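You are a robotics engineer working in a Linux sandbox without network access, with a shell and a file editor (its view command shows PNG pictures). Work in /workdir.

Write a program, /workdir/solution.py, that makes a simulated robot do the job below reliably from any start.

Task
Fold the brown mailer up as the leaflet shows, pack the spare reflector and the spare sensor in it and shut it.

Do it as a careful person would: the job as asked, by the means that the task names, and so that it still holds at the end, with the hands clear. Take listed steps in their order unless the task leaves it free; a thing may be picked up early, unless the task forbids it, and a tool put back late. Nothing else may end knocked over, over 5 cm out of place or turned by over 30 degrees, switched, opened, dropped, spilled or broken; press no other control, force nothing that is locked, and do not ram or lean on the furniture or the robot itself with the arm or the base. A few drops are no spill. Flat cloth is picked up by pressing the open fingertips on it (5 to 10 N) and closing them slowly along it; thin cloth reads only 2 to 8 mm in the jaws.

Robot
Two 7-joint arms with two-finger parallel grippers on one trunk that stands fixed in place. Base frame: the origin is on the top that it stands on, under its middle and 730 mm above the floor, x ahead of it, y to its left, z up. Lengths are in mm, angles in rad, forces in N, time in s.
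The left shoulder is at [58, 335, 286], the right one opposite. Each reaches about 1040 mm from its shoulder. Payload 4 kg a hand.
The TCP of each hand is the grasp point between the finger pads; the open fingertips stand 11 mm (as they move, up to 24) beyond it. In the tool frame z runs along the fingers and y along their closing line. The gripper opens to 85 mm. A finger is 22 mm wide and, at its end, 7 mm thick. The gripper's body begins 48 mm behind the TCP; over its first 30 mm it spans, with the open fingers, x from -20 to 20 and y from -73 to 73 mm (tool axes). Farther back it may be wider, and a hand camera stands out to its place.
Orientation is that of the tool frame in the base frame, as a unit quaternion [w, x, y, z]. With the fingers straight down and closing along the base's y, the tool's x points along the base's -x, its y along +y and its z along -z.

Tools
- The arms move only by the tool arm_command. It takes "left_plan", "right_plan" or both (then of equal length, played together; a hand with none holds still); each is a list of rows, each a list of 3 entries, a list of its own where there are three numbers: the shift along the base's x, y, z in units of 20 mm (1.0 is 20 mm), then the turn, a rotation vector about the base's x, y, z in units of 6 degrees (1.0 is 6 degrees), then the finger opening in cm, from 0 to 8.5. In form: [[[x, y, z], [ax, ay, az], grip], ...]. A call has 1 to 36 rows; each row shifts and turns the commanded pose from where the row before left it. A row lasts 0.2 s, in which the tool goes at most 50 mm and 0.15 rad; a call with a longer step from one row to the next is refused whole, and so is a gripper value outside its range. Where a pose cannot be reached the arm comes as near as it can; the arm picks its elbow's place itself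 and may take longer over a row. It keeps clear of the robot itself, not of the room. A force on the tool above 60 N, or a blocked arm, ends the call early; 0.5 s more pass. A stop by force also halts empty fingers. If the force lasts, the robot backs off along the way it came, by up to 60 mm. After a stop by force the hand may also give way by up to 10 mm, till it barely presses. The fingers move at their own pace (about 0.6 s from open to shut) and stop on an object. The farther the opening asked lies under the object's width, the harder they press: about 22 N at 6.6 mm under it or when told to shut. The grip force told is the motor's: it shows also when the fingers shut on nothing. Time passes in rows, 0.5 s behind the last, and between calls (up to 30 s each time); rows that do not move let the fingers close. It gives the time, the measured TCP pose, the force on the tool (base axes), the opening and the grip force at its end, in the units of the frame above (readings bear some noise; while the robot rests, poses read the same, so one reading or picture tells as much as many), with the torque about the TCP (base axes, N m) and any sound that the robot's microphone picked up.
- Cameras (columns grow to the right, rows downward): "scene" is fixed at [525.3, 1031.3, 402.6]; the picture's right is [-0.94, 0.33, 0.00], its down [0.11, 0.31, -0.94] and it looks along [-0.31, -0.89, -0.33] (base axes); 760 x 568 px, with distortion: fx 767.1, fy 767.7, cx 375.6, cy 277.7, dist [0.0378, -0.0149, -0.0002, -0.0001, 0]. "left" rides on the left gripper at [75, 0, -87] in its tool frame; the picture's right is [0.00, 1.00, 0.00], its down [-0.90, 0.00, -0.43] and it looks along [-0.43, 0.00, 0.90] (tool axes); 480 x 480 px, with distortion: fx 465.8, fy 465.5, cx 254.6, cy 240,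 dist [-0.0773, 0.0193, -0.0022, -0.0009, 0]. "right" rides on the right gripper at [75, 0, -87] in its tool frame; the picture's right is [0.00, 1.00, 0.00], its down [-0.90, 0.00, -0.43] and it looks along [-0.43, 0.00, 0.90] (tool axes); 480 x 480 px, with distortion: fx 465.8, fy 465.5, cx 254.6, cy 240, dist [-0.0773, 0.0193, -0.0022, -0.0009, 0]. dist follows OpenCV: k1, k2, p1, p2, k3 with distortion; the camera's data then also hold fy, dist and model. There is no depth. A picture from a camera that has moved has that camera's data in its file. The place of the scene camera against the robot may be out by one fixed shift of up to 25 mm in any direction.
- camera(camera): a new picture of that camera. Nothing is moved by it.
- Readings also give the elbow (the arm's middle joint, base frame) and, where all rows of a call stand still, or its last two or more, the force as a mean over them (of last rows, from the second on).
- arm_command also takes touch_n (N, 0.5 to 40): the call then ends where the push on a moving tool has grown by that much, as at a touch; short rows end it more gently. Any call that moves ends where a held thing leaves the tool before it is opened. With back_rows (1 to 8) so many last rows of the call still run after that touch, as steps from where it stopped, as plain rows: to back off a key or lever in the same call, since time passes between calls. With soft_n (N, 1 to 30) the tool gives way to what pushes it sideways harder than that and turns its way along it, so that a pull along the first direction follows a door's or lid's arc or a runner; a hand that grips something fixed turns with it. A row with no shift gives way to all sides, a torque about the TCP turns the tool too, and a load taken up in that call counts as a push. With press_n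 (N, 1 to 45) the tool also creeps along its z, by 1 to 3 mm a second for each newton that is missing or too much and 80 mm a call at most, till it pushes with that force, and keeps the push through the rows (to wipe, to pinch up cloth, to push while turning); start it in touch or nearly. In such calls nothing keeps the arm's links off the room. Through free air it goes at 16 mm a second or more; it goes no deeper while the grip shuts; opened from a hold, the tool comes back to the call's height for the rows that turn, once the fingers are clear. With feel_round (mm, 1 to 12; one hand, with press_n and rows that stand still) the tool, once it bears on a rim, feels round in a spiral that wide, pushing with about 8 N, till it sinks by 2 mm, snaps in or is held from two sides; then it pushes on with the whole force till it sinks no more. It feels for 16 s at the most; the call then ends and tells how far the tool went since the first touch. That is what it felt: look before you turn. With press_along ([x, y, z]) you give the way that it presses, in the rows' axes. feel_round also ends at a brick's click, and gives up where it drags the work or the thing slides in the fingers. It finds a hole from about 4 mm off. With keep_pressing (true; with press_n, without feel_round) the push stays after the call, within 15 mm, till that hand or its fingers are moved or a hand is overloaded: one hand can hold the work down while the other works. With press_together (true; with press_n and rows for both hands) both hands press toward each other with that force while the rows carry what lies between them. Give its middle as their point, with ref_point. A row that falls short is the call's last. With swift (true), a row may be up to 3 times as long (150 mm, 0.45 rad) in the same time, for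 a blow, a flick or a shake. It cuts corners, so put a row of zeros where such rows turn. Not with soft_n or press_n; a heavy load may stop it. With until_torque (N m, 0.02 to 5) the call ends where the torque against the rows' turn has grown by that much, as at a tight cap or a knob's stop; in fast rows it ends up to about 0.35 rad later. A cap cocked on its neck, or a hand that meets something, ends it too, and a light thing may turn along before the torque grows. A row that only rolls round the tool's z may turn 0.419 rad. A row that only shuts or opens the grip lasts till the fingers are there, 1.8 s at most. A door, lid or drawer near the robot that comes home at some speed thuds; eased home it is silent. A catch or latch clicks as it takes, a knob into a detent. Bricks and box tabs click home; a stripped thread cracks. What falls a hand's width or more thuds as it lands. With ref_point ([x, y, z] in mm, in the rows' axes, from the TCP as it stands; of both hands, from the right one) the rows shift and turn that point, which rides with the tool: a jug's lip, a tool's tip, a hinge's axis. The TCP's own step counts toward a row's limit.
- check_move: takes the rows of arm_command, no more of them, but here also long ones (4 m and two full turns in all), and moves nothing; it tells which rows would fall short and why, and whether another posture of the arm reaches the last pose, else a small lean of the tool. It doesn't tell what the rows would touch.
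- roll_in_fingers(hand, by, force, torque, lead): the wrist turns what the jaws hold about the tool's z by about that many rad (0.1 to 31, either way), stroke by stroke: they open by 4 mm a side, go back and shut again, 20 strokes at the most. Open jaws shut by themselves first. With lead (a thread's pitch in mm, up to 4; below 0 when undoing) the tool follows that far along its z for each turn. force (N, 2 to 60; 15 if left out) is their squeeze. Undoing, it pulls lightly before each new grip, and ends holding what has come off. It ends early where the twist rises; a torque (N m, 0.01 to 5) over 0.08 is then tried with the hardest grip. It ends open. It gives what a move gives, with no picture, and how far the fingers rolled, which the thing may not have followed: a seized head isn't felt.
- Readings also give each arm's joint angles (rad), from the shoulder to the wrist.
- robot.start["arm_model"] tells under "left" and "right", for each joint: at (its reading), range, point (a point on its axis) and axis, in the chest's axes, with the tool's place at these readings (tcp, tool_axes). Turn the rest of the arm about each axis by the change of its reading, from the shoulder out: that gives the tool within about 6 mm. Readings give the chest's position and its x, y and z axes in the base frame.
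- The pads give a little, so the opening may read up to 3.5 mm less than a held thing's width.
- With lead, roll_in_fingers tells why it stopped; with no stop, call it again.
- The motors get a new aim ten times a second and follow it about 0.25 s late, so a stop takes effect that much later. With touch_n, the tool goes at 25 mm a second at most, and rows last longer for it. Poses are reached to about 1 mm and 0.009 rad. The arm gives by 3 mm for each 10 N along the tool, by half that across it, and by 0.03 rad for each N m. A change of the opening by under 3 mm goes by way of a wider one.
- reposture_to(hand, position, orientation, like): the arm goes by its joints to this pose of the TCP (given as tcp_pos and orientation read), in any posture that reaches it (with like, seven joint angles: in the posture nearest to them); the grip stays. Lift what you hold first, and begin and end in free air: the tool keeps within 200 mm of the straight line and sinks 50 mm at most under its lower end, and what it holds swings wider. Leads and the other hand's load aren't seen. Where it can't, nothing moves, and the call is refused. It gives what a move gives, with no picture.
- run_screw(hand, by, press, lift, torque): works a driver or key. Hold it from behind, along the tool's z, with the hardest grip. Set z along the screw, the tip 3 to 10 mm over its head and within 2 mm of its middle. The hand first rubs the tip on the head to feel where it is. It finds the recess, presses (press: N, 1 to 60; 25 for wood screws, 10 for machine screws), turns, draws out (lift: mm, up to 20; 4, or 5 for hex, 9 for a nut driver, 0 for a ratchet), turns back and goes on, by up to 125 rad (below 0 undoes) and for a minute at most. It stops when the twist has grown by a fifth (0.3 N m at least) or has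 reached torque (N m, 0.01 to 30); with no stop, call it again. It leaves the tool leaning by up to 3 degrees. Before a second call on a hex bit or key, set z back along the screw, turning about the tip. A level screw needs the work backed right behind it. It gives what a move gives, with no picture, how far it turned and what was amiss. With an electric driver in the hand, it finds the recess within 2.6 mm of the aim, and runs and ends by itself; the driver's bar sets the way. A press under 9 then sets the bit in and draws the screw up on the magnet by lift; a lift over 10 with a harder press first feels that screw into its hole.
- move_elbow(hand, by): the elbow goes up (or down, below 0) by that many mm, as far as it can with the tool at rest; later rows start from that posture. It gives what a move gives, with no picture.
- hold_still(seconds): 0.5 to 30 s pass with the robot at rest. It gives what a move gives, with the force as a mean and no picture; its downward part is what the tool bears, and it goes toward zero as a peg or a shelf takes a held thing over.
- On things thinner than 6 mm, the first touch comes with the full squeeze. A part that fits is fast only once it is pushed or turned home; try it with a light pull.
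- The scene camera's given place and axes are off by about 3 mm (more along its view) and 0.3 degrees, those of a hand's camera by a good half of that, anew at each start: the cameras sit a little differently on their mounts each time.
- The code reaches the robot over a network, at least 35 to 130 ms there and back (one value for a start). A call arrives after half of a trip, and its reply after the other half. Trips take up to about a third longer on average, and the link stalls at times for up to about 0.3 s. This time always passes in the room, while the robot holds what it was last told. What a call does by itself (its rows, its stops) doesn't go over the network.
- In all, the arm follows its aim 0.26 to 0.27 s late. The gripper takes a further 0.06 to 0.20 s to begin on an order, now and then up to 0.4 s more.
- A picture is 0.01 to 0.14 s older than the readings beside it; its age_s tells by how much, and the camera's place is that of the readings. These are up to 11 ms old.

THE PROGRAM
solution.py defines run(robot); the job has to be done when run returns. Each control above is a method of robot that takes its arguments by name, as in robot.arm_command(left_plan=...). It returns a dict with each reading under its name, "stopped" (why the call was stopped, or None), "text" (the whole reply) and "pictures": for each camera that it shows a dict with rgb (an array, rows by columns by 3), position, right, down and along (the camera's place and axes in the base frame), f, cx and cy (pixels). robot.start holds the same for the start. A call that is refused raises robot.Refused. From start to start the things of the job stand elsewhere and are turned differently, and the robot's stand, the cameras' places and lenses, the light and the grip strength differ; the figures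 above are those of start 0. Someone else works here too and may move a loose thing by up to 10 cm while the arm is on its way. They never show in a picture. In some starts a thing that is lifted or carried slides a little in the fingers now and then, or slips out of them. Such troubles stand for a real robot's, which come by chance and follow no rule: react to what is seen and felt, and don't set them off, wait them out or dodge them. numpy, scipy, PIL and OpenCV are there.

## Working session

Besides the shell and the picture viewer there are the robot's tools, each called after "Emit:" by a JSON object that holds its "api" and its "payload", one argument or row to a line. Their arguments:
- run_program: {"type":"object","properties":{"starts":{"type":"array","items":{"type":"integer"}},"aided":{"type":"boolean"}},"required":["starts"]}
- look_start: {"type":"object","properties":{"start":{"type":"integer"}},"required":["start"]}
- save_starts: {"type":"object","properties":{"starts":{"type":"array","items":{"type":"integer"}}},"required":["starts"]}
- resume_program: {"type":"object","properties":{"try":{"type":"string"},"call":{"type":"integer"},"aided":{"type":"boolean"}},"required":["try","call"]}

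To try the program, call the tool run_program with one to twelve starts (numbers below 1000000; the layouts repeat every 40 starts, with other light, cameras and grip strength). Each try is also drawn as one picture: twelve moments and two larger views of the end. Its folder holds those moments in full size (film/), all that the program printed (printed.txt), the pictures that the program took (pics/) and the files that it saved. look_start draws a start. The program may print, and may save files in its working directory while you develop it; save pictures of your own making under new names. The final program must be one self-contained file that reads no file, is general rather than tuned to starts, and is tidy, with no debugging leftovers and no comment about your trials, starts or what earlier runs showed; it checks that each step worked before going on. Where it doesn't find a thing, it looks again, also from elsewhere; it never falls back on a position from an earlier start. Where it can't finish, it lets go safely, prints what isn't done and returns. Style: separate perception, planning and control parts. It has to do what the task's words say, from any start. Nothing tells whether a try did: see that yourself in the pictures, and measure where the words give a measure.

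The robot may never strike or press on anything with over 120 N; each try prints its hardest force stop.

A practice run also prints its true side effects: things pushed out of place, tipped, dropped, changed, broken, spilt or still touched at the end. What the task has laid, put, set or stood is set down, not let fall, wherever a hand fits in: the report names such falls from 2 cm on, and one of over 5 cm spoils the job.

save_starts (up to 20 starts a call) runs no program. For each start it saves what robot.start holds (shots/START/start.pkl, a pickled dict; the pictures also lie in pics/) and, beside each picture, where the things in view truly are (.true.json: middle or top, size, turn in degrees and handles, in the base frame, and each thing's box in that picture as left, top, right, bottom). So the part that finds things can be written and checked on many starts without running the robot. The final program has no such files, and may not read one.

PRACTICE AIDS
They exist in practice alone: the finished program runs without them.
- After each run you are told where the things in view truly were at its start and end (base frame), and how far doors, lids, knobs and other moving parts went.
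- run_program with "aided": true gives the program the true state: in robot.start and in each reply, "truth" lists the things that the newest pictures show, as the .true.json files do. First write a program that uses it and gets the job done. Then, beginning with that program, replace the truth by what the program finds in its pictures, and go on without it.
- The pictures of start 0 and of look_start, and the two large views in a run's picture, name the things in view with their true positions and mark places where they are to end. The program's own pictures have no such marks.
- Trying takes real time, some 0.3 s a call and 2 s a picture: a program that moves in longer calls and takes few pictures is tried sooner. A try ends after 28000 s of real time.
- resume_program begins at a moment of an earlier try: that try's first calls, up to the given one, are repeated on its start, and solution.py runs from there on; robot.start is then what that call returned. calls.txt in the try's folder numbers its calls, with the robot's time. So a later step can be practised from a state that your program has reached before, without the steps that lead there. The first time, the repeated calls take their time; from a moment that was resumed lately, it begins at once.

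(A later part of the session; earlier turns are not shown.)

```bash
cd /workdir && sed -n 1,360p src/e_job.py
```

```text
# ------------------------------------------------------------------------------------------
# The job
# ------------------------------------------------------------------------------------------

SIDES = (1, -1)
LOOKS = {"front": (150, -85, 250, 0, 16, 0), "above": (140, -120, 390, 0, 10, 0), "side": (175, -75, 190, 55, 9, 12)}
SURVEY = ((300, 240, -90), (380, 150, 0), (300, 240, 90))
SEARCH = ((385, 300, -35), (365, 220, -90), (380, 150, 0), (365, 220, 70))


def require(condition, trouble):
    if not condition:
        raise StepFailed(trouble)


def still(rows, opening=None):
    return [(None, None, opening)] * rows


class Worker:
    """What all the steps share: the arms, the eyes, and what is known of the things."""

    def __init__(self, robot):
        self.arms = Arms(robot)
        self.eyes = Eyes(self.arms)
        self.mailer = self.site = self.held = None
        self.items = {}

    def glance(self, sides, doubts=None, shift=0):
        """Brings what is known of the mailer up to date, from where these hands are. doubts gives the folds
        that may have changed, with what is expected of them."""
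        views, expected = [self.eyes.view(HAND[side]) for side in sides], self.mailer.changed(doubts or {})
        dbg_track(expected, doubts, shift, len(views), self.eyes)  #DBG
        seen = track_mailer(views, expected, doubts or (), shift)
        if mismatch(views, seen) > 0.02:
            again = track_mailer(views, expected, doubts or (), 110)
            seen = min((seen, again), key=lambda mailer: mismatch(views, mailer))
        seen = dbg_seen(seen, mismatch(views, seen), doubts)  #DBG
        self.mailer = seen
        require(mismatch(views, seen) < 0.2, "the mailer does not look as it should")

    def look_pose(self, side, where="front"):
        """A place for looking at the mailer: over a front corner, from higher up, or from the side."""
        u, v, z, azimuth, forward, outward = LOOKS[where]
        frame = self.mailer
        if frame.faces_robot():
            x, y, _ = frame.point(0, 110, 0)
            frame = Mailer({"x": x, "y": y, "yaw": 90})
        pose = frame.point(side * u, v, z), frame.tool(side * azimuth, forward, side * outward), OPEN
        return eased(HAND[side], self.site.off_wall(pose))

    def look(self, sides, doubts=None, shift=0, where="front"):
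        self.arms.travel({HAND[side]: self.look_pose(side, where) for side in sides})
        self.glance(sides, doubts, shift)

    def follow(self, hand, path, speed=45, **options):
        require(self.arms.follow(hand, path, speed, **options), f"the {hand} hand was stopped ({self.arms.trouble()})")

    def both(self, path_of, speed=45, **options):
        done = self.arms.move({HAND[side]: path_of(side) for side in SIDES}, speed, **options)
        require(done, f"the hands were stopped ({self.arms.trouble()})")

    def pin(self, hand, place, frame, force=28):
        """Presses the blank on the bench with the open fingers."""
        point, rotation = self.mailer.point(*place), self.mailer.tool(*frame)
        self.arms.travel({hand: tips_on(point + 8 * UP, rotation, OPEN)})
        self.follow(hand, [tips_on(point - 11 * UP, rotation, OPEN)], 5)
        pressure = self.arms.force(hand)[2]
        require(pressure > 5, "the pinning hand does not bear on the blank")
        if pressure < force - 4:
            self.follow(hand, [tips_on(point - min(26, 1 + 10 * force / pressure) * UP, rotation, OPEN)], 4)

    def require_pinch(self, hand, what, thickness=CARD):
        require(abs(self.arms.opening(hand) - thickness) < 2 + thickness / 6, f"the {hand} hand missed the {what}")

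    def let_go(self, hand, opening=40):
        pose = with_grip(self.arms.here(hand), opening)
        self.arms.follow(hand, [pose] * 3 + [shifted(drawn_back(pose, 45), 15 * UP)])

    def hands_off(self):
        """Sets down what is carried, lets go and lifts both hands clear."""
        if "blocked" in self.arms.trouble():
            self.arms.raise_elbows()
        if self.held:
            hand, item, self.held = self.held.hand, self.held.item, None
            self.arms.feel(hand, -self.arms.here(hand)[0][2] * UP, 4)
            self.items[item.name] = Item(item.name, self.arms.pose(hand)[0], item.yaw)
            self.let_go(hand, min(OPEN, self.arms.opening(hand) + 12))
        for hand in HANDS:
            if 1.5 < self.arms.opening(hand) < 14:
                self.let_go(hand, 30)
            position, rotation, _ = self.arms.here(hand)
            if position[2] < 200:
                self.arms.follow(hand, [(vec(*position[:2], 200), rotation, None)], 25)

    def attempt(self, step, arguments, folds, tries=6):
        """Does a step. After a failure it takes the hands off, looks at these folds and begins the step anew."""
        for number in range(tries):
            try:
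                if number:
                    self.hands_off()
                if number and folds:
                    self.look(SIDES, {name: self.mailer[name] for name in folds}, 40, "above")
                return step(*arguments)
            except (StepFailed, self.arms.robot.Refused) as trouble:
                print(f"{step.__name__.replace('_', ' ')}: {trouble}")
                dbg("FAILED", step.__name__, trouble)  #DBG
        raise DeadEnd(f"{tries} attempts failed")


class Surveyor(Worker):
    """Finds the things."""

    def views_from(self, places, height=400):
        """A view from each hand at its (x, y, azimuth)."""
        self.arms.travel({hand: eased(hand, (vec(x, y, height), tool(azimuth), OPEN))
                          for hand, (x, y, azimuth) in places.items()})
        return [self.eyes.view(hand) for hand in places]

    def mirrored_views(self, x, y, azimuth):
        return self.views_from({HAND[side]: (x, side * y, side * azimuth) for side in SIDES})

    def survey(self):
        self.arms.draw_in()
        views = [view for place in SURVEY for view in self.mirrored_views(*place)]
        mailer, share = search_blank(views)
        require(share > 0.4, "the flat mailer is not to be seen")
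        self.mailer = self.eyes.calibrate(views, mailer)
        dbg_seen(self.mailer, mismatch(views, self.mailer), None); dbg(self.eyes.mounts, self.eyes.gains)  #DBG
        require(mismatch(views, self.mailer) < 0.1, "the views of the flat mailer do not agree")
        if self.mailer.faces_robot():
            views += self.mirrored_views(380, 150, -150)
        bench = bench_map(views, self.mailer)
        self.site = Site(bench, self.mailer.faces_robot() and far_edge(bench)[:, 0].max() > 540)
        dbg("SITE", self.site.wall, {k: (round(p["x"]), round(p["y"])) for k, p in self.site.places.items()})  #DBG
        for name in Item.SIZES:
            self.find(name, views)
        self.arms.homes = {HAND[side]: vec(360, self.site.flank(side, 250), 330) for side in SIDES}

    def find(self, name, views=()):
        """Finds an item: in these views, else from above its last place, else all over the bench."""
        item, sure = search_item(views, name, self.site.bench)
        guess = item or self.items.get(name)
        if sure < 0.5 and guess:
            side = 1 if guess.centre[1] > 0 else -1
            self.stand_by(HAND[-side])
            for ahead, azimuth in ((80, 0), (20, -side * 50)):
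                x, y = max(guess.centre[0] + ahead, 310), guess.centre[1] - side * 50
                closer = self.views_from({HAND[side]: (x, y, azimuth)}, 330)
                item, sure = max((item, sure), search_item(closer, name, self.site.bench), key=lambda found: found[1])
                if sure >= 0.5:
                    break
        for place in SEARCH:
            if item is None:
                item, sure = search_item(self.mirrored_views(*place), name, self.site.bench)
        require(item, f"the {name} is not to be seen")
        dbg_item(item, sure)  #DBG
        self.items[name] = item

    def stand_by(self, hand):
        place = vec(350, self.site.flank(SIDE[hand], 320), 300)
        if np.linalg.norm(self.arms.here(hand)[0] - place) > 30:
            self.arms.travel({hand: (place, tool(0), None)})


class Packer(Surveyor):
    """Moves the two items."""

    def obstacles(self, name):
        return self.site.obstacles(self.mailer, [item for other, item in self.items.items() if other != name])

    def plan_packing(self, item, mailer, side):
        """A hold by the near hand in which the item can go straight into the mailer, and the way there."""
        obstacles = self.site.obstacles(mailer)
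        for grasp in plan_grasps(item, obstacles, self.site.bench, range(10, 37, 4)):
            if grasp.skew == grasp.offset == grasp.aside == 0 and SIDE[grasp.hand] * (item.centre[1] - mailer["y"]) > 0:
                way = way_to_slot(grasp, mailer, side)
                if way_is_free(grasp.hand, way, obstacles):
                    yield grasp, way

    def plan_parking(self, item, stations):
        """A hold in which the item can go to a free spot beside the work place, and the way there."""
        ground = self.site.bench & (BENCH.fill([other.outline(25) for other in self.items.values() if other.name != item.name]) == 0)
        ground = ground | (BENCH.fill([item.outline(25)]) > 0)
        free = cv2.distanceTransform(ground.astype(np.uint8), cv2.DIST_L2, 5) * BENCH.cell
        free, obstacles = np.minimum(free, work_area(stations)), self.obstacles(item.name)
        spots = {hand: plan_spots(item, free, self.site, SIDE[hand])[:40] for hand in HANDS}
        for grasp in plan_grasps(item, obstacles, self.site.bench, range(-18, 55, 6))[:80]:
            for spot in spots[grasp.hand]:
                way = way_to_spot(grasp, spot)
                if way_is_free(grasp.hand, way, obstacles):
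                    yield grasp, way
                    break

    def approach(self, name, plans):
        """Brings a hand over the item by the first plan that the robot can carry out, and looks closely."""
        item = self.items[name]
        for grasp, way in islice(plans(item), 40):
            self.stand_by(HAND[-SIDE[grasp.hand]])
            if self.arms.reaches({grasp.hand: self.arms.route(grasp.hand, grasp.hover(), 220) + [grasp.pick()] + way}):
                break
            dbg("  no:", grasp.hand, grasp.half_turn, grasp.lean, grasp.skew, grasp.offset, grasp.aside, grasp.pick()[0])  #DBG
        else:
            raise StepFailed(f"no hand can take the {name}")
        dbg("grasp", name, grasp.hand, grasp.half_turn, grasp.lean, grasp.skew, grasp.offset, grasp.aside, way[-1][0])  #DBG
        self.arms.travel({grasp.hand: grasp.hover()}, 220)
        if self.arms.elbow_sticks_out(grasp.hand, way[-1]):
            self.arms.go_home(grasp.hand)
            self.arms.travel({grasp.hand: grasp.hover()}, 220)
        view = self.eyes.view(grasp.hand)
        sharpness, seen = fit_outline(view, item, 22, item.yaw + np.arange(-12, 13))
        coloured, _ = judge_item(view, seen)
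        dbg_item(seen, sharpness, coloured)  #DBG
        if sharpness < (0.35 if np.linalg.norm(seen.centre - item.centre) < 6 else 0.5) or coloured < 0.1:
            self.arms.follow(grasp.hand, [drawn_back(grasp.hover(), 90)] * 4)
            self.find(name, [view, self.eyes.view(grasp.hand)])
            return None
        self.items[name] = grasp.item = seen
        return grasp, way

    def transfer(self, name, plans):
        """Picks the item up, carries it along the planned way and sets it down."""
        for _ in range(3):
            ready = self.approach(name, plans)
            if ready:
                break
        require(ready, f"the {name} is not where it was seen")
        grasp, way = ready
        hand, width = grasp.hand, grasp.item.width
        self.follow(hand, [grasp.hover(), drawn_back(grasp.pick(), 36)], 20)
        require(self.arms.feel(hand, 36 * grasp.pick()[1][:, 2], 6) > 33, f"the fingers touched something above the {name}")
        self.follow(hand, still(5, width - 8))
        if abs(self.arms.opening(hand) - width) > 4:
            self.let_go(hand, width + 26)
            raise StepFailed(f"the fingers missed the {name}")
        self.held = grasp
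        lifted = shifted(self.arms.here(hand), 35 * UP)
        arrived = self.arms.follow(hand, [lifted] + way[1:] + still(2), 30, spin=6, carrying=True)
        drop = way[-1][0][2] - grasp.pick()[0][2]
        left = drop - self.arms.feel(hand, -(drop + 3) * UP, 3, 4) if arrived else drop
        if self.arms.opening(hand) < width - 5:
            self.held = None
            self.items[name] = Item(name, self.arms.pose(hand)[0], grasp.item.yaw)
            raise StepFailed(f"the {name} slipped out of the fingers")
        require(left < 12, f"the hand with the {name} was stopped ({self.arms.trouble()})")
        self.held = None
        pose = with_grip(self.arms.here(hand), width + 10)
        self.follow(hand, [pose] * 4 + [shifted(drawn_back(pose, 25), 10 * UP), shifted(drawn_back(pose, 70), 50 * UP)]
                    + still(3), 30)
        azimuth = tool_angles(pose[1])[0]
        self.items[name] = Item(name, pose[0] + 15 * pose[1][:, 2] - grasp.offset * heading(azimuth), azimuth)
        view = self.eyes.view(hand)
        sharpness, seen = fit_outline(view, self.items[name], 20, self.items[name].yaw + np.arange(-10, 11))
        dbg_item(seen, sharpness, *judge_item(view, seen))  #DBG
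        require(sharpness > 0.45 and judge_item(view, seen)[0] > 0.1, f"the {name} is not where it was set down")
        self.items[name] = seen

    def with_search(self, name, step):
        """Does step; if it fails, the item is looked for before the next attempt."""
        try:
            step()
        except StepFailed:
            self.hands_off()
            self.find(name)
            raise

    def clear_away(self, name):
        """Moves the item aside if it lies where the mailer is to be folded."""
        item, site = self.items[name], self.site
        stations = [self.mailer, *turning_stations(self.mailer, site)]
        stations += site.slide(stations[-1], site.places["flat"])
        if room_for(item, work_area(stations)) < 10 or site.flank(-1, 255) < item.centre[1] < site.flank(1, 255):
            self.with_search(name, lambda: self.transfer(name, lambda item: self.plan_parking(item, stations)))

    def is_packed(self, name):
        corners = (self.items[name].outline() - self.mailer.origin) @ self.mailer.frame
        return abs(corners[:, 0]).max() < 92 and abs(corners[:, 1] - 6).max() < 61

    def pack(self, name):
        others = [self.items[other] for other in self.items if other != name and self.is_packed(other)]
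        offset = (others[0] if others else self.items[name]).centre - self.mailer.origin
        side = np.sign(offset @ self.mailer.u) * (-1 if others else 1)

        def step():
            if not any(self.plan_packing(self.items[name], self.mailer, side)):
                self.transfer(name, lambda item: self.plan_parking(item, [self.mailer]))
            self.transfer(name, lambda item: self.plan_packing(item, self.mailer, side))
            require(self.is_packed(name), f"the {name} does not lie well inside")

        if not self.is_packed(name):
            self.with_search(name, step)


class Folder(Surveyor):
    """Folds the blank up into an open box."""

    def raise_edge(self, hand, rotation, crease, length, bite=13):
        """Lifts a flat panel by its edge: first a little by friction, then from below to nearly upright."""
        def at(distance, z):
            return crease.beside(rotation, distance + 7, z)

        self.arms.travel({hand: at(length + 7, 5)}, 130)
        self.follow(hand, [at(length + beyond, -3) for beyond in (7, 7, 3 - bite)], 4)
        self.follow(hand, [at(length * cos(angle) - depth, length * sin(angle) - 3)
                           for angle, depth in ((7, bite), (15, bite), (30, min(bite, 11)), (42, min(bite, 11)))], 4)
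        self.follow(hand, [at(length + 3, 22), at(length + 16, 14), at(length + 16, 2)], 12)
        stations = ((10, 8, 12), (20, 8, 12), (32, 8, 14), (45, 6, 17), (57, 3, 20), (68, 0, 20), (80, 0, 20))
        self.follow(hand, [crease.prop(rotation, angle, length, *rest) for angle, *rest in stations], 12)

    def ease_back(self, hand, rotation, crease, length):
        self.follow(hand, [crease.prop(rotation, angle, length + 3) for angle in (68, 55, 40, 20)], 12)

    def lies_at(self, stage):
        place = self.site.places[stage]
        return np.linalg.norm(self.mailer.origin - place.origin) < 15 and abs(wrap(self.mailer["yaw"] - 90)) < 5

    def pin_and_check(self, side, place, frame):
        """Pins the blank hard with one hand, while the hand of this side looks whether it still lies as it did."""
        self.pin(HAND[-side], place, frame, 42)
        expected = self.mailer
        self.glance([side])
        require(np.linalg.norm(self.mailer.point(*place) - expected.point(*place)) < 20, "the blank has been moved")

    def carry(self, hand, stations):
        """Slides the mailer through the stations by what this hand holds of it."""
        pose = self.arms.here(hand)
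        self.arms.follow(hand, [carried(pose, self.mailer, station) for station in stations] + still(2), 9, spin=1.8)
        self.mailer = self.mailer.changed(stations[-1].place())

    def turn_blank(self):
        """Raises a back ear of a blank that faces the robot, and turns the blank round by it."""
        if not self.mailer.faces_robot():
            return
        ear, place = ("back ear", -1), (70, 98, CARD)
        self.arms.travel({"left": self.look_pose(1)})
        self.pin_and_check(1, place, frame_in_reach("right", self.mailer, place, [(180, 0), (180, -12), (180, -20)]))
        crease, rotation = back_ear_crease(self.mailer, -1), self.mailer.tool(180)
        if self.mailer[ear] < 31:
            self.raise_edge("left", rotation, crease, 62.5, bite=10)
            self.ease_back("left", rotation, crease, 62.5)
        path = [tips_at(crease.at(angle, 32), rotation, opening) for angle, opening in ((42, 76), (62, 44), (78, 20), (90, 0))]
        self.arms.travel({"left": drawn_back(path[0], 55)}, 110)
        self.follow("left", path + still(3), 8)
        self.require_pinch("left", "back ear")
        self.stand_by("right")
        self.carry("left", turning_stations(self.mailer, self.site))
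        self.let_go("left", 70)
        self.look(SIDES, {ear: 43}, 15)
        require(not self.mailer.faces_robot(), "the blank has not turned round")

    def fetch_blank(self):
        """Raises the front wall and carries the blank by it to the work place. Returns the side of the hand."""
        for hand in HANDS:
            self.arms.go_home(hand)
        self.both(lambda side: [shifted(self.arms.here(HAND[side]), -150 * UP)])
        for side, u, lifting, azimuth, place, frame in plan_handles(self.mailer, self.site)[:25]:
            hand, pin = HAND[side], tips_on(self.mailer.point(*place), self.mailer.tool(*frame), OPEN)
            goals = {hand: self.look_pose(side), HAND[-side]: shifted(pin, 150 * UP)}
            paths = self.arms.routes(goals)
```

```bash
cd /workdir && sed -n 360,700p src/e_job.py
```

```text
            paths = self.arms.routes(goals)
            paths[HAND[-side]] += [pin]
            paths[hand] += still(1) + front_lift(self.mailer, u, lifting)[1][2::7]
            if self.arms.reaches(paths):
                break
        else:
            raise StepFailed("the hands cannot get at the front wall")
        dbg("handle", side, u, lifting, azimuth, place, frame)  #DBG
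        self.arms.travel(goals)
        self.pin_and_check(side, place, frame)
        if self.mailer["front"] < 31:
            short, long = front_lift(self.mailer, u, lifting)
            self.arms.travel({hand: short[0]}, 130)
            self.follow(hand, short[1:], 4)
            self.follow(hand, long, 8)
            self.ease_back(hand, long[0][1], front_crease(self.mailer, u), 63)
            self.look([side], {"front": 36}, 8)
            require(self.mailer["front"] > 30, "the front wall did not rise")
        path = front_pinch(self.mailer, u, azimuth)
        self.arms.travel({hand: path[0]})
        self.follow(hand, path[1:] + still(3), 8)
        self.require_pinch(hand, "front wall")
        goal = self.site.places["flat"]
        self.arms.travel({HAND[-side]: (goal.point(-side * 120, 40, 100), goal.tool(180), None)}, 0)
        self.carry(hand, self.site.slide(self.mailer, goal))
        self.require_pinch(hand, "front wall")
        return side

    def fold_front_wall(self):
        """Brings the blank to the work place and creases the front wall so far that it stays upright."""
        side = self.site.lead if self.lies_at("flat") and self.mailer["front"] > 28 else self.fetch_blank()
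        hand = HAND[side]
        self.pin(HAND[-side], (-side * 15, 50, CARD), (side * 180, -10))
        pose = with_grip(self.arms.here(hand), 60)
        upright, leaning = self.mailer.tool(-side * 90), self.mailer.tool(-side * 90, 20, side * 5)
        self.follow(hand, [pose] * 3 + [(pose[0] + 35 * UP - 22 * self.mailer.v, turn(self.mailer.u, -8) @ pose[1], None)])
        self.look([side], {"front": 36}, 15)
        require(self.lies_at("flat") and self.mailer["front"] > 25, "the blank has not come to the work place")
        crease = front_crease(self.mailer, side * 35)
        self.arms.travel({hand: crease.prop(upright, 25, 72)})
        self.follow(hand, [crease.prop(upright, angle, 63) for angle in (40, 55, 68, 80)]
                    + crease.sweep(upright, (95, 110), 48) + crease.sweep(leaning, (125, 140), 52), 8)
        flat = crease.push(leaning, 175, 52)
        self.arms.follow(hand, [crease.push(leaning, 160, 52), flat, shifted(flat, -5.4 * UP)] + still(1), 3)
        self.follow(hand, crease.sweep(leaning, (165, 150, 135, 120, 100, 85), 52)
                    + [tips_on(self.mailer.point(side * 35, -100, 52), upright)], 8)
        self.look(SIDES, {"front": 86, **{("front ear", side): -39 for side in SIDES}})
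        require(self.mailer["front"] > 72, "the front wall does not stay up")

    def crease_side(self, side):
        """Turns both ears of a side in, and starts the crease of its inner wall."""
        hand, outward = HAND[side], side * self.mailer.u
        front_ear, back_ear, inner = ("front ear", side), ("back ear", side), ("inner", side)
        self.pin(HAND[-side], (-side * 68, 56, CARD), (-side * 80,))
        self.look([side])
        mailer = self.mailer
        if mailer[front_ear] < 70:
            crease, rotation = Crease(mailer.point(side * 104.5, -66.5, 32), outward, mailer.v), mailer.tool(0, 10)
            self.arms.travel({hand: crease.push(rotation, -65, 45)})
            self.follow(hand, crease.sweep(rotation, [*range(-40, 161, 20), 175], 45), 10)
            self.follow(hand, crease.sweep(rotation, (160, 140, 120, 100, 80, 65), 45), 10)
        if mailer[back_ear] < 70:
            crease, rotation = back_ear_crease(mailer, side), mailer.tool(0, 25)
            self.raise_edge(hand, rotation, crease, 62.5, bite=10)
            self.follow(hand, crease.sweep(rotation, (95, 110, 125, 140, 155, 166, 175), 46), 8)
            self.follow(hand, crease.sweep(rotation, (160, 140, 120, 100, 85), 46) + [crease.beside(rotation, 36, 46)], 10)
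        if mailer[inner] < 22:
            crease = Crease(mailer.point(side * 176, 15, CARD / 2), outward)
            rotation = mailer.tool(*frame_in_reach(hand, mailer, (side * 240, 15, 0), [(0, 0), (0, 12)]))
            self.raise_edge(hand, rotation, crease, 63)
            self.ease_back(hand, rotation, crease, 63)
        self.look(SIDES, {"front": 80, front_ear: 87, back_ear: 89, inner: 31})
        require(min(self.mailer[front_ear], self.mailer[back_ear]) > 70, "an ear does not stay turned in")
        require(self.mailer[inner] > 22, "the inner wall did not rise")

    @staticmethod
    def ear_pose(mailer, side, angle, hold, lean, sink=0.0, opening=0):
        """The fingers on a back ear, hold = (along the back wall, along the ear), with the wall at angle."""
        crease = Crease(mailer.point(side * 104.5, 66.5, CARD / 2), mailer.v)
        point = crease.at(angle, hold[0]) + hold[1] * crease.along(angle + 90) - sink * UP
        return point, mailer.tool(0, lean), opening

    def pinch_ears(self, sides, angle, hold, lean):
        poses = {HAND[side]: self.ear_pose(self.mailer, side, angle, hold, lean, opening=45) for side in sides}
        self.arms.travel({hand: drawn_back(pose, 45) for hand, pose in poses.items()}, 120)
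        require(self.arms.move({hand: [pose] + still(4, 0) for hand, pose in poses.items()}, 15), "an ear is in the way")
        for hand in poses:
            self.require_pinch(hand, "back ear")

    def raise_back_wall(self, side):
        """Raises the back wall by its ears, in strokes between which the hands take a new grip in turn. The blank
        slides forward meanwhile so that the lid clears the mast. The hand of the other side goes on holding the
        wall, just short of upright, so that the side wall's top passes in front of it."""
        def slid(angle):
            share = np.interp(angle, (16, 24, 32, 40, 48), (1, 0.95, 0.65, 0.3, 0))
            place = between(self.site.places["flat"], self.site.places["rising"], share).place()
            return self.mailer.changed({**place, "back": angle})

        def on_ear(k, angle):
            return self.ear_pose(slid(angle), k, angle, hold, lean + angle - start, (angle - start) / 15)

        for hand in HANDS:
            self.arms.go_home(hand)
        for stroke in range(7):
            start = self.mailer["back"]
            end = 88 if start > 48 else start + 31
            hold, lean = (14 + 0.45 * start, 50 - start / 12), start if start < 20 else -3
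            self.pinch_ears([side] if stroke else SIDES, start, hold, lean)
            if stroke:
                self.let_go(HAND[-side])
                self.pinch_ears([-side], start, hold, lean)
            self.both(lambda k: [on_ear(k, angle) for angle in np.linspace(start, end, 7)], 10)
            self.let_go(HAND[side])
            self.mailer = slid(end)
            self.look([side], {"back": end - 2}, 12)
            if self.mailer["back"] > 88.5:
                self.follow(HAND[-side], [on_ear(-side, end + 87 - self.mailer["back"])] * 3, 4)
                self.glance([side], {"back": 87})
            if self.mailer["back"] > 83:
                return
        raise StepFailed("the back wall is not upright")

    def right_front_wall(self, side):
        """Pushes the front wall just past upright, so that its ears lie below the wall tops."""
        crease, rotation = front_crease(self.mailer, side * 55), self.mailer.tool(0, 17)
        self.arms.travel({HAND[side]: crease.push(rotation, 62, 50)})
        self.follow(HAND[side], crease.sweep(rotation, (80, 90, 95, 95, 95, 85, 70, 60), 50), 6)

    def bend_wall_over(self, hand, wall):
        """Raises the outer panel, creases the strip on its top and leads the inner panel over the ears."""
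        self.arms.travel({hand: wall.under_edge(0, 25, 8)})
        self.follow(hand, [wall.under_edge(*folds) for folds in ((0, 35), (2, 50), (10, 60), (18, 68))]
                    + [wall.on_inner_panel(outer, 10, 62, 36) for outer in (30, 45, 60, 75, 90)], 8)
        self.follow(hand, [wall.on_inner_panel(*state) for state in ((75, 7, 52, 36), (60, 4, 40, 36), (52, 2, 36, 34))], 8)
        self.follow(hand, [wall.on_inner_panel(*state) for state in ((58, 3, 40, 20), (66, 4, 44, 8), (80, 4, 44, 7))], 6)
        over_strip = ((109, 79), (106, 76), (103, 72), (101, 68), (99, 64), (98, 61), (100, 58), (103, 57))
        self.follow(hand, [wall.at(*place) for place in over_strip] + still(2), 2)
        self.follow(hand, [wall.at(103, 70), wall.at(125, 80), wall.at(160, 80)] + still(2, 50), 8)
        over_ears = ((42, 42, 30), (60, 50, 40), (75, 58, 46), (90, 66, 52))
        self.follow(hand, [wall.on_inner_panel(*folds, 35, 50) for folds in over_ears], 8)

    def seat_wall(self, hand, wall):
        """Closes the fingers low on the rolled wall so that its tabs find their slots, and presses them home.
        Tells whether they clicked."""
        clicks = self.arms.clicks
        for width, z in ((44, 28), (40, 16), (40, 6), (30, 6), (22, 7), (15, 8)):
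            self.follow(hand, [wall.astride(z, width)], 4)
        self.follow(hand, [wall.at(104.5, 8, width=9)] * 3, 3)
        self.follow(hand, [wall.at(105, 7, tilt=3, width=9), wall.at(105.5, 7, tilt=6, width=9)] + still(2), 3)
        self.follow(hand, [wall.at(104.5, 7, width=9)] + still(3, 24), 3)
        self.follow(hand, [wall.on_top(10, 78, 24)] + still(3, 0), 20)
        for v in (10, -30, 35):
            self.follow(hand, [wall.on_top(v, 78), wall.on_top(v, 68)], 20)
            self.follow(hand, [wall.on_top(v, 58)] * 3, 2)
            if self.arms.clicks > clicks:
                self.follow(hand, [wall.on_top(v, 51)] * 2, 2)
            self.follow(hand, [wall.on_top(v, 78)])
            if self.arms.clicks >= clicks + 2:
                break
        return self.arms.clicks > clicks

    def roll_wall(self, side):
        wall = SideWall(self.mailer, side)
        self.bend_wall_over(HAND[side], wall)
        if not self.seat_wall(HAND[side], wall):
            raise DeadEnd("the side wall did not click home")
        self.mailer = self.mailer.changed({(panel, side): 90 for panel in ("outer", "top", "inner")})

    def hold_wall(self, side, v):
        """Holds the box by a finished side wall."""
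        pose = with_grip(tips_on(self.mailer.point(side * 104.5, v, 20), self.mailer.tool(0, 15), 9), 40)
        self.arms.travel({HAND[side]: shifted(pose, 60 * UP)})
        self.follow(HAND[side], [pose] + still(4, 0) + [with_grip(shifted(pose, -2.5 * UP), 0)], 20)
        self.require_pinch(HAND[side], "side wall", 9.5)

    def slide_box(self, side, stage):
        """Slides the box by its held side wall to the place for that stage, unless it lies near there."""
        goal = self.site.places[stage]
        if np.linalg.norm(goal.origin - self.mailer.origin) > 25:
            self.stand_by(HAND[-side])
            self.carry(HAND[side], [goal])

    def release_wall(self, side):
        pose = with_grip(self.arms.here(HAND[side]), 35)
        self.follow(HAND[side], [pose] * 3 + [shifted(pose, 100 * UP)])

    def close_first_side(self, side):
        self.raise_back_wall(side)
        self.right_front_wall(side)
        self.roll_wall(side)

    def close_second_side(self, side):
        self.hold_wall(-side, 25)
        if self.arms.opening(HAND[side]) < 14:
            self.let_go(HAND[side])
        self.mailer = self.mailer.changed({"back": 85, "front": 87})
        self.look([side], shift=10)
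        self.roll_wall(side)
        self.slide_box(-side, "wings")
        self.release_wall(-side)
        upright = {("outer", k): 90 for k in SIDES}
        self.look(SIDES, upright)
        require(min(self.mailer[wall] for wall in upright) > 72, "a side wall has sprung open")
        self.mailer = self.mailer.changed(upright)


class Closer(Folder):
    """Shuts the lid. Its angles count from upright toward the front."""

    def lid_crease(self, u=0.0, v=66.5):
        return Crease(self.mailer.point(u, v, 64.5), UP, -self.mailer.v)

    def crease_tuck(self, side):
        """Bends the tuck flap over while the other hand holds the box."""
        self.look(SIDES, {"lid": 0}, where="above")
        self.hold_wall(-side, -20)
        self.slide_box(-side, "tuck")
        hand, lid = HAND[side], self.lid_crease(side * 55)
        root = self.mailer.outlines()["lid"][1:3].mean(0) - lid.point
        rest = np.degrees(np.arctan2(-root @ self.mailer.v, root[2]))

        def on_flap(angle, flap, radius, opening=0):
            return tips_at(lid.at(angle, 130) + radius * lid.along(flap), self.mailer.tool(side * 90, flap), opening)

        flap = rest + max(self.mailer["tuck"], 4)
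        grip = on_flap(rest, flap, 28, 60)
        self.arms.travel({hand: drawn_back(grip, 55)}, 330)
        self.follow(hand, [grip] + [on_flap(rest, flap, 28)] * 4, 20)
        self.require_pinch(hand, "tuck flap")
        bend = ((-8, 15), (-14, 35), (-22, 55), (-28, 70), (-32, 80), (-32, 80))
        self.follow(hand, [on_flap(*angles, 28) for angles in bend if angles[1] > flap], 10, spin=5.7)
        self.require_pinch(hand, "tuck flap")
        self.follow(hand, [on_flap(*angles, 28) for angles in ((-10, 68), (14, 68), (6, 60))]
                    + [on_flap(6, 60, 28, 40)] * 3 + [on_flap(6, 60, 85, 40)], 15, spin=5.7)
        self.arms.travel({hand: (self.mailer.point(side * 230, -80, 300), self.mailer.tool(side * 60), None)})
        self.slide_box(-side, "wings")
        self.release_wall(-side)
        self.look(SIDES, {"lid": 2, "tuck": 53}, where="above")
        require(self.mailer["tuck"] > 28, "the tuck flap does not stay bent")

    def wing_pose(self, side, angle, fold, opening=0):
        """The fingers on a wing that is folded in by fold, with the lid at angle."""
        lid = self.lid_crease(side * 96.5)
        wing = side * self.mailer.u * cos(fold) + lid.along(angle + 90) * sin(fold)
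        rotation = tool_frame(-lid.along(angle) * cos(20) - wing * sin(20), wing)
        return tips_at(lid.at(angle, 80) + 42 * wing, rotation, opening)

    def enter_wings(self):
        """Turns both wings in and lowers the lid till they stand between the side walls."""
        self.arms.travel({HAND[side]: drawn_back(self.wing_pose(side, 5, 0, 70), 45) for side in SIDES})
        self.both(lambda side: [self.wing_pose(side, 5, 0, 70)] + [self.wing_pose(side, 5, 0)] * 4, 20)
        for hand in HANDS:
            self.require_pinch(hand, "wing")
        self.both(lambda side: [self.wing_pose(side, 4, fold) for fold in (20, 40, 60, 80, 95, 95)], 12, spin=6.9)
        slide = self.site.places["shut"].origin - self.site.places["wings"].origin
        if slide.any():
            self.mailer = self.mailer.changed({"x": self.mailer["x"] + slide[0], "y": self.mailer["y"] + slide[1]})
            self.both(lambda side: [self.wing_pose(side, 4, 95)] * 2, 7)
        self.both(lambda side: [self.wing_pose(side, *angles) for angles in ((12, 95), (22, 95), (32, 95))], 8)
        self.both(lambda side: [self.wing_pose(side, angle, 93) for angle in (42, 50, 50)], 8)

    def leave_wing(self, side):
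        pose = self.wing_pose(side, 50, 90, 22)
        self.follow(HAND[side], [pose] * 4 + [drawn_back(pose, 42)], 25)
        self.follow(HAND[side], [(self.mailer.point(side * 130, -120, 135), self.mailer.tool(0, 55), 22),
                                 (self.mailer.point(side * 190, -125, 165), self.mailer.tool(0, 45), 0)])

    def shut_lid(self, side):
        """One finger takes the lid over and brings it down while the other steers the tuck flap in."""
        self.enter_wings()
        mailer, steering, pressing = self.mailer, HAND[side], HAND[-side]
        lid, behind, ahead = self.lid_crease(v=69), mailer.tool(180, -10), mailer.tool(0, 22)

        def on_lid(angle, depth=1.5):
            return shifted(lid.push(behind, angle, 24), depth * lid.along(angle + 90))

        def on_flap(angle, fold, radius):
            return Crease(lid.at(angle, 130), UP, -mailer.v).push(ahead, angle + fold, radius)

        self.leave_wing(-side)
        self.follow(pressing, [(mailer.point(-side * 190, -60, 230), mailer.tool(0), 0)])
        self.arms.travel({pressing: on_lid(50, -12)}, 230)
        self.follow(pressing, [on_lid(50, -3), on_lid(52), on_lid(52)], 5)
        self.leave_wing(side)
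        self.follow(steering, [(mailer.point(side * 120, -110, 220), ahead, 0), on_flap(52, 30, 45)])
        for state in ((53, 60, 44), (53, 80, 40), (53, 100, 36), (54, 112, 34)):
            self.follow(steering, [on_flap(*state)] * 2, 6)
        for angle, fold, radius in ((60, 111, 32), (65, 109, 32), (70, 107, 30), (75, 105, 24), (79, 102, 17)):
            self.both(lambda k: [on_flap(angle, fold, radius) if k == side else on_lid(angle + 1)] * 2, 5)
        self.follow(steering, [shifted(self.arms.here(steering), 10 * UP - 25 * mailer.v), (mailer.point(0, -90, 150), ahead, 0)])
        self.follow(pressing, [on_lid(angle) for angle in (84, 88, 92, 92)], 3)
        self.follow(steering, [tips_on(mailer.point(0, -45, z), mailer.tool(0, 10)) for z in (100, 75)])
        self.follow(steering, [tips_on(mailer.point(0, -45, 58), mailer.tool(0, 10))] * 3, 3)
        self.both(lambda k: [shifted(self.arms.here(HAND[k]), 100 * UP + k * aside * mailer.u) for aside in (0, 130)])
        self.mailer = mailer.changed({"back": 87, "tuck": 85, **{("wing", k): 89 for k in SIDES}})
        self.look(SIDES, {"lid": 95}, 10, "side")
        require(self.mailer["back"] + self.mailer["lid"] > 173, "the lid does not stay shut")


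class Job(Packer, Closer):
    """All the steps in their order."""

    def steps(self):
        """What each step is called, the step, its arguments, and the folds that a failed attempt leaves in doubt."""
        def sided(side, *panels):
            return [(panel, side) for panel in panels]

        yield "finding the mailer and the spare parts", self.survey, (), []
        for name in self.items:
            yield "making room", self.clear_away, (name,), ["front"]
        lead = self.site.lead
        yield "turning the blank round", self.turn_blank, (), sided(-1, "back ear")
        yield "the front wall", self.fold_front_wall, (), ["front", *sided(1, "front ear"), *sided(-1, "front ear")]
        for side in SIDES:
            yield "the ears", self.crease_side, (side,), sided(side, "front ear", "back ear", "inner")
        yield "the first side wall", self.close_first_side, (lead,), ["back", *sided(lead, "outer", "top", "inner")]
        yield "the second side wall", self.close_second_side, (-lead,), sided(-lead, "outer", "top", "inner")
        for name in self.items:
            yield f"packing the {name}", self.pack, (name,), ["lid"]
        yield "the tuck flap", self.crease_tuck, (lead,), ["lid", "tuck"]
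        yield "shutting the lid", self.shut_lid, (lead,), ["lid", "tuck", *sided(1, "wing"), *sided(-1, "wing")]


def run(robot):
    job = Job(robot)
    dbg_count = -1  #DBG
    for what, *step in job.steps():
        dbg_count += 1  #DBG
        if dbg_step(job, dbg_count, what): continue  #DBG
        try:
            job.attempt(*step)
        except DeadEnd as trouble:
            print(f"Not done: {what} ({trouble}), and all that comes after it.")
            break
    else:
        print("Done: the mailer is folded, packed and shut.")
    if STOP: return  #DBG
    job.hands_off()
```

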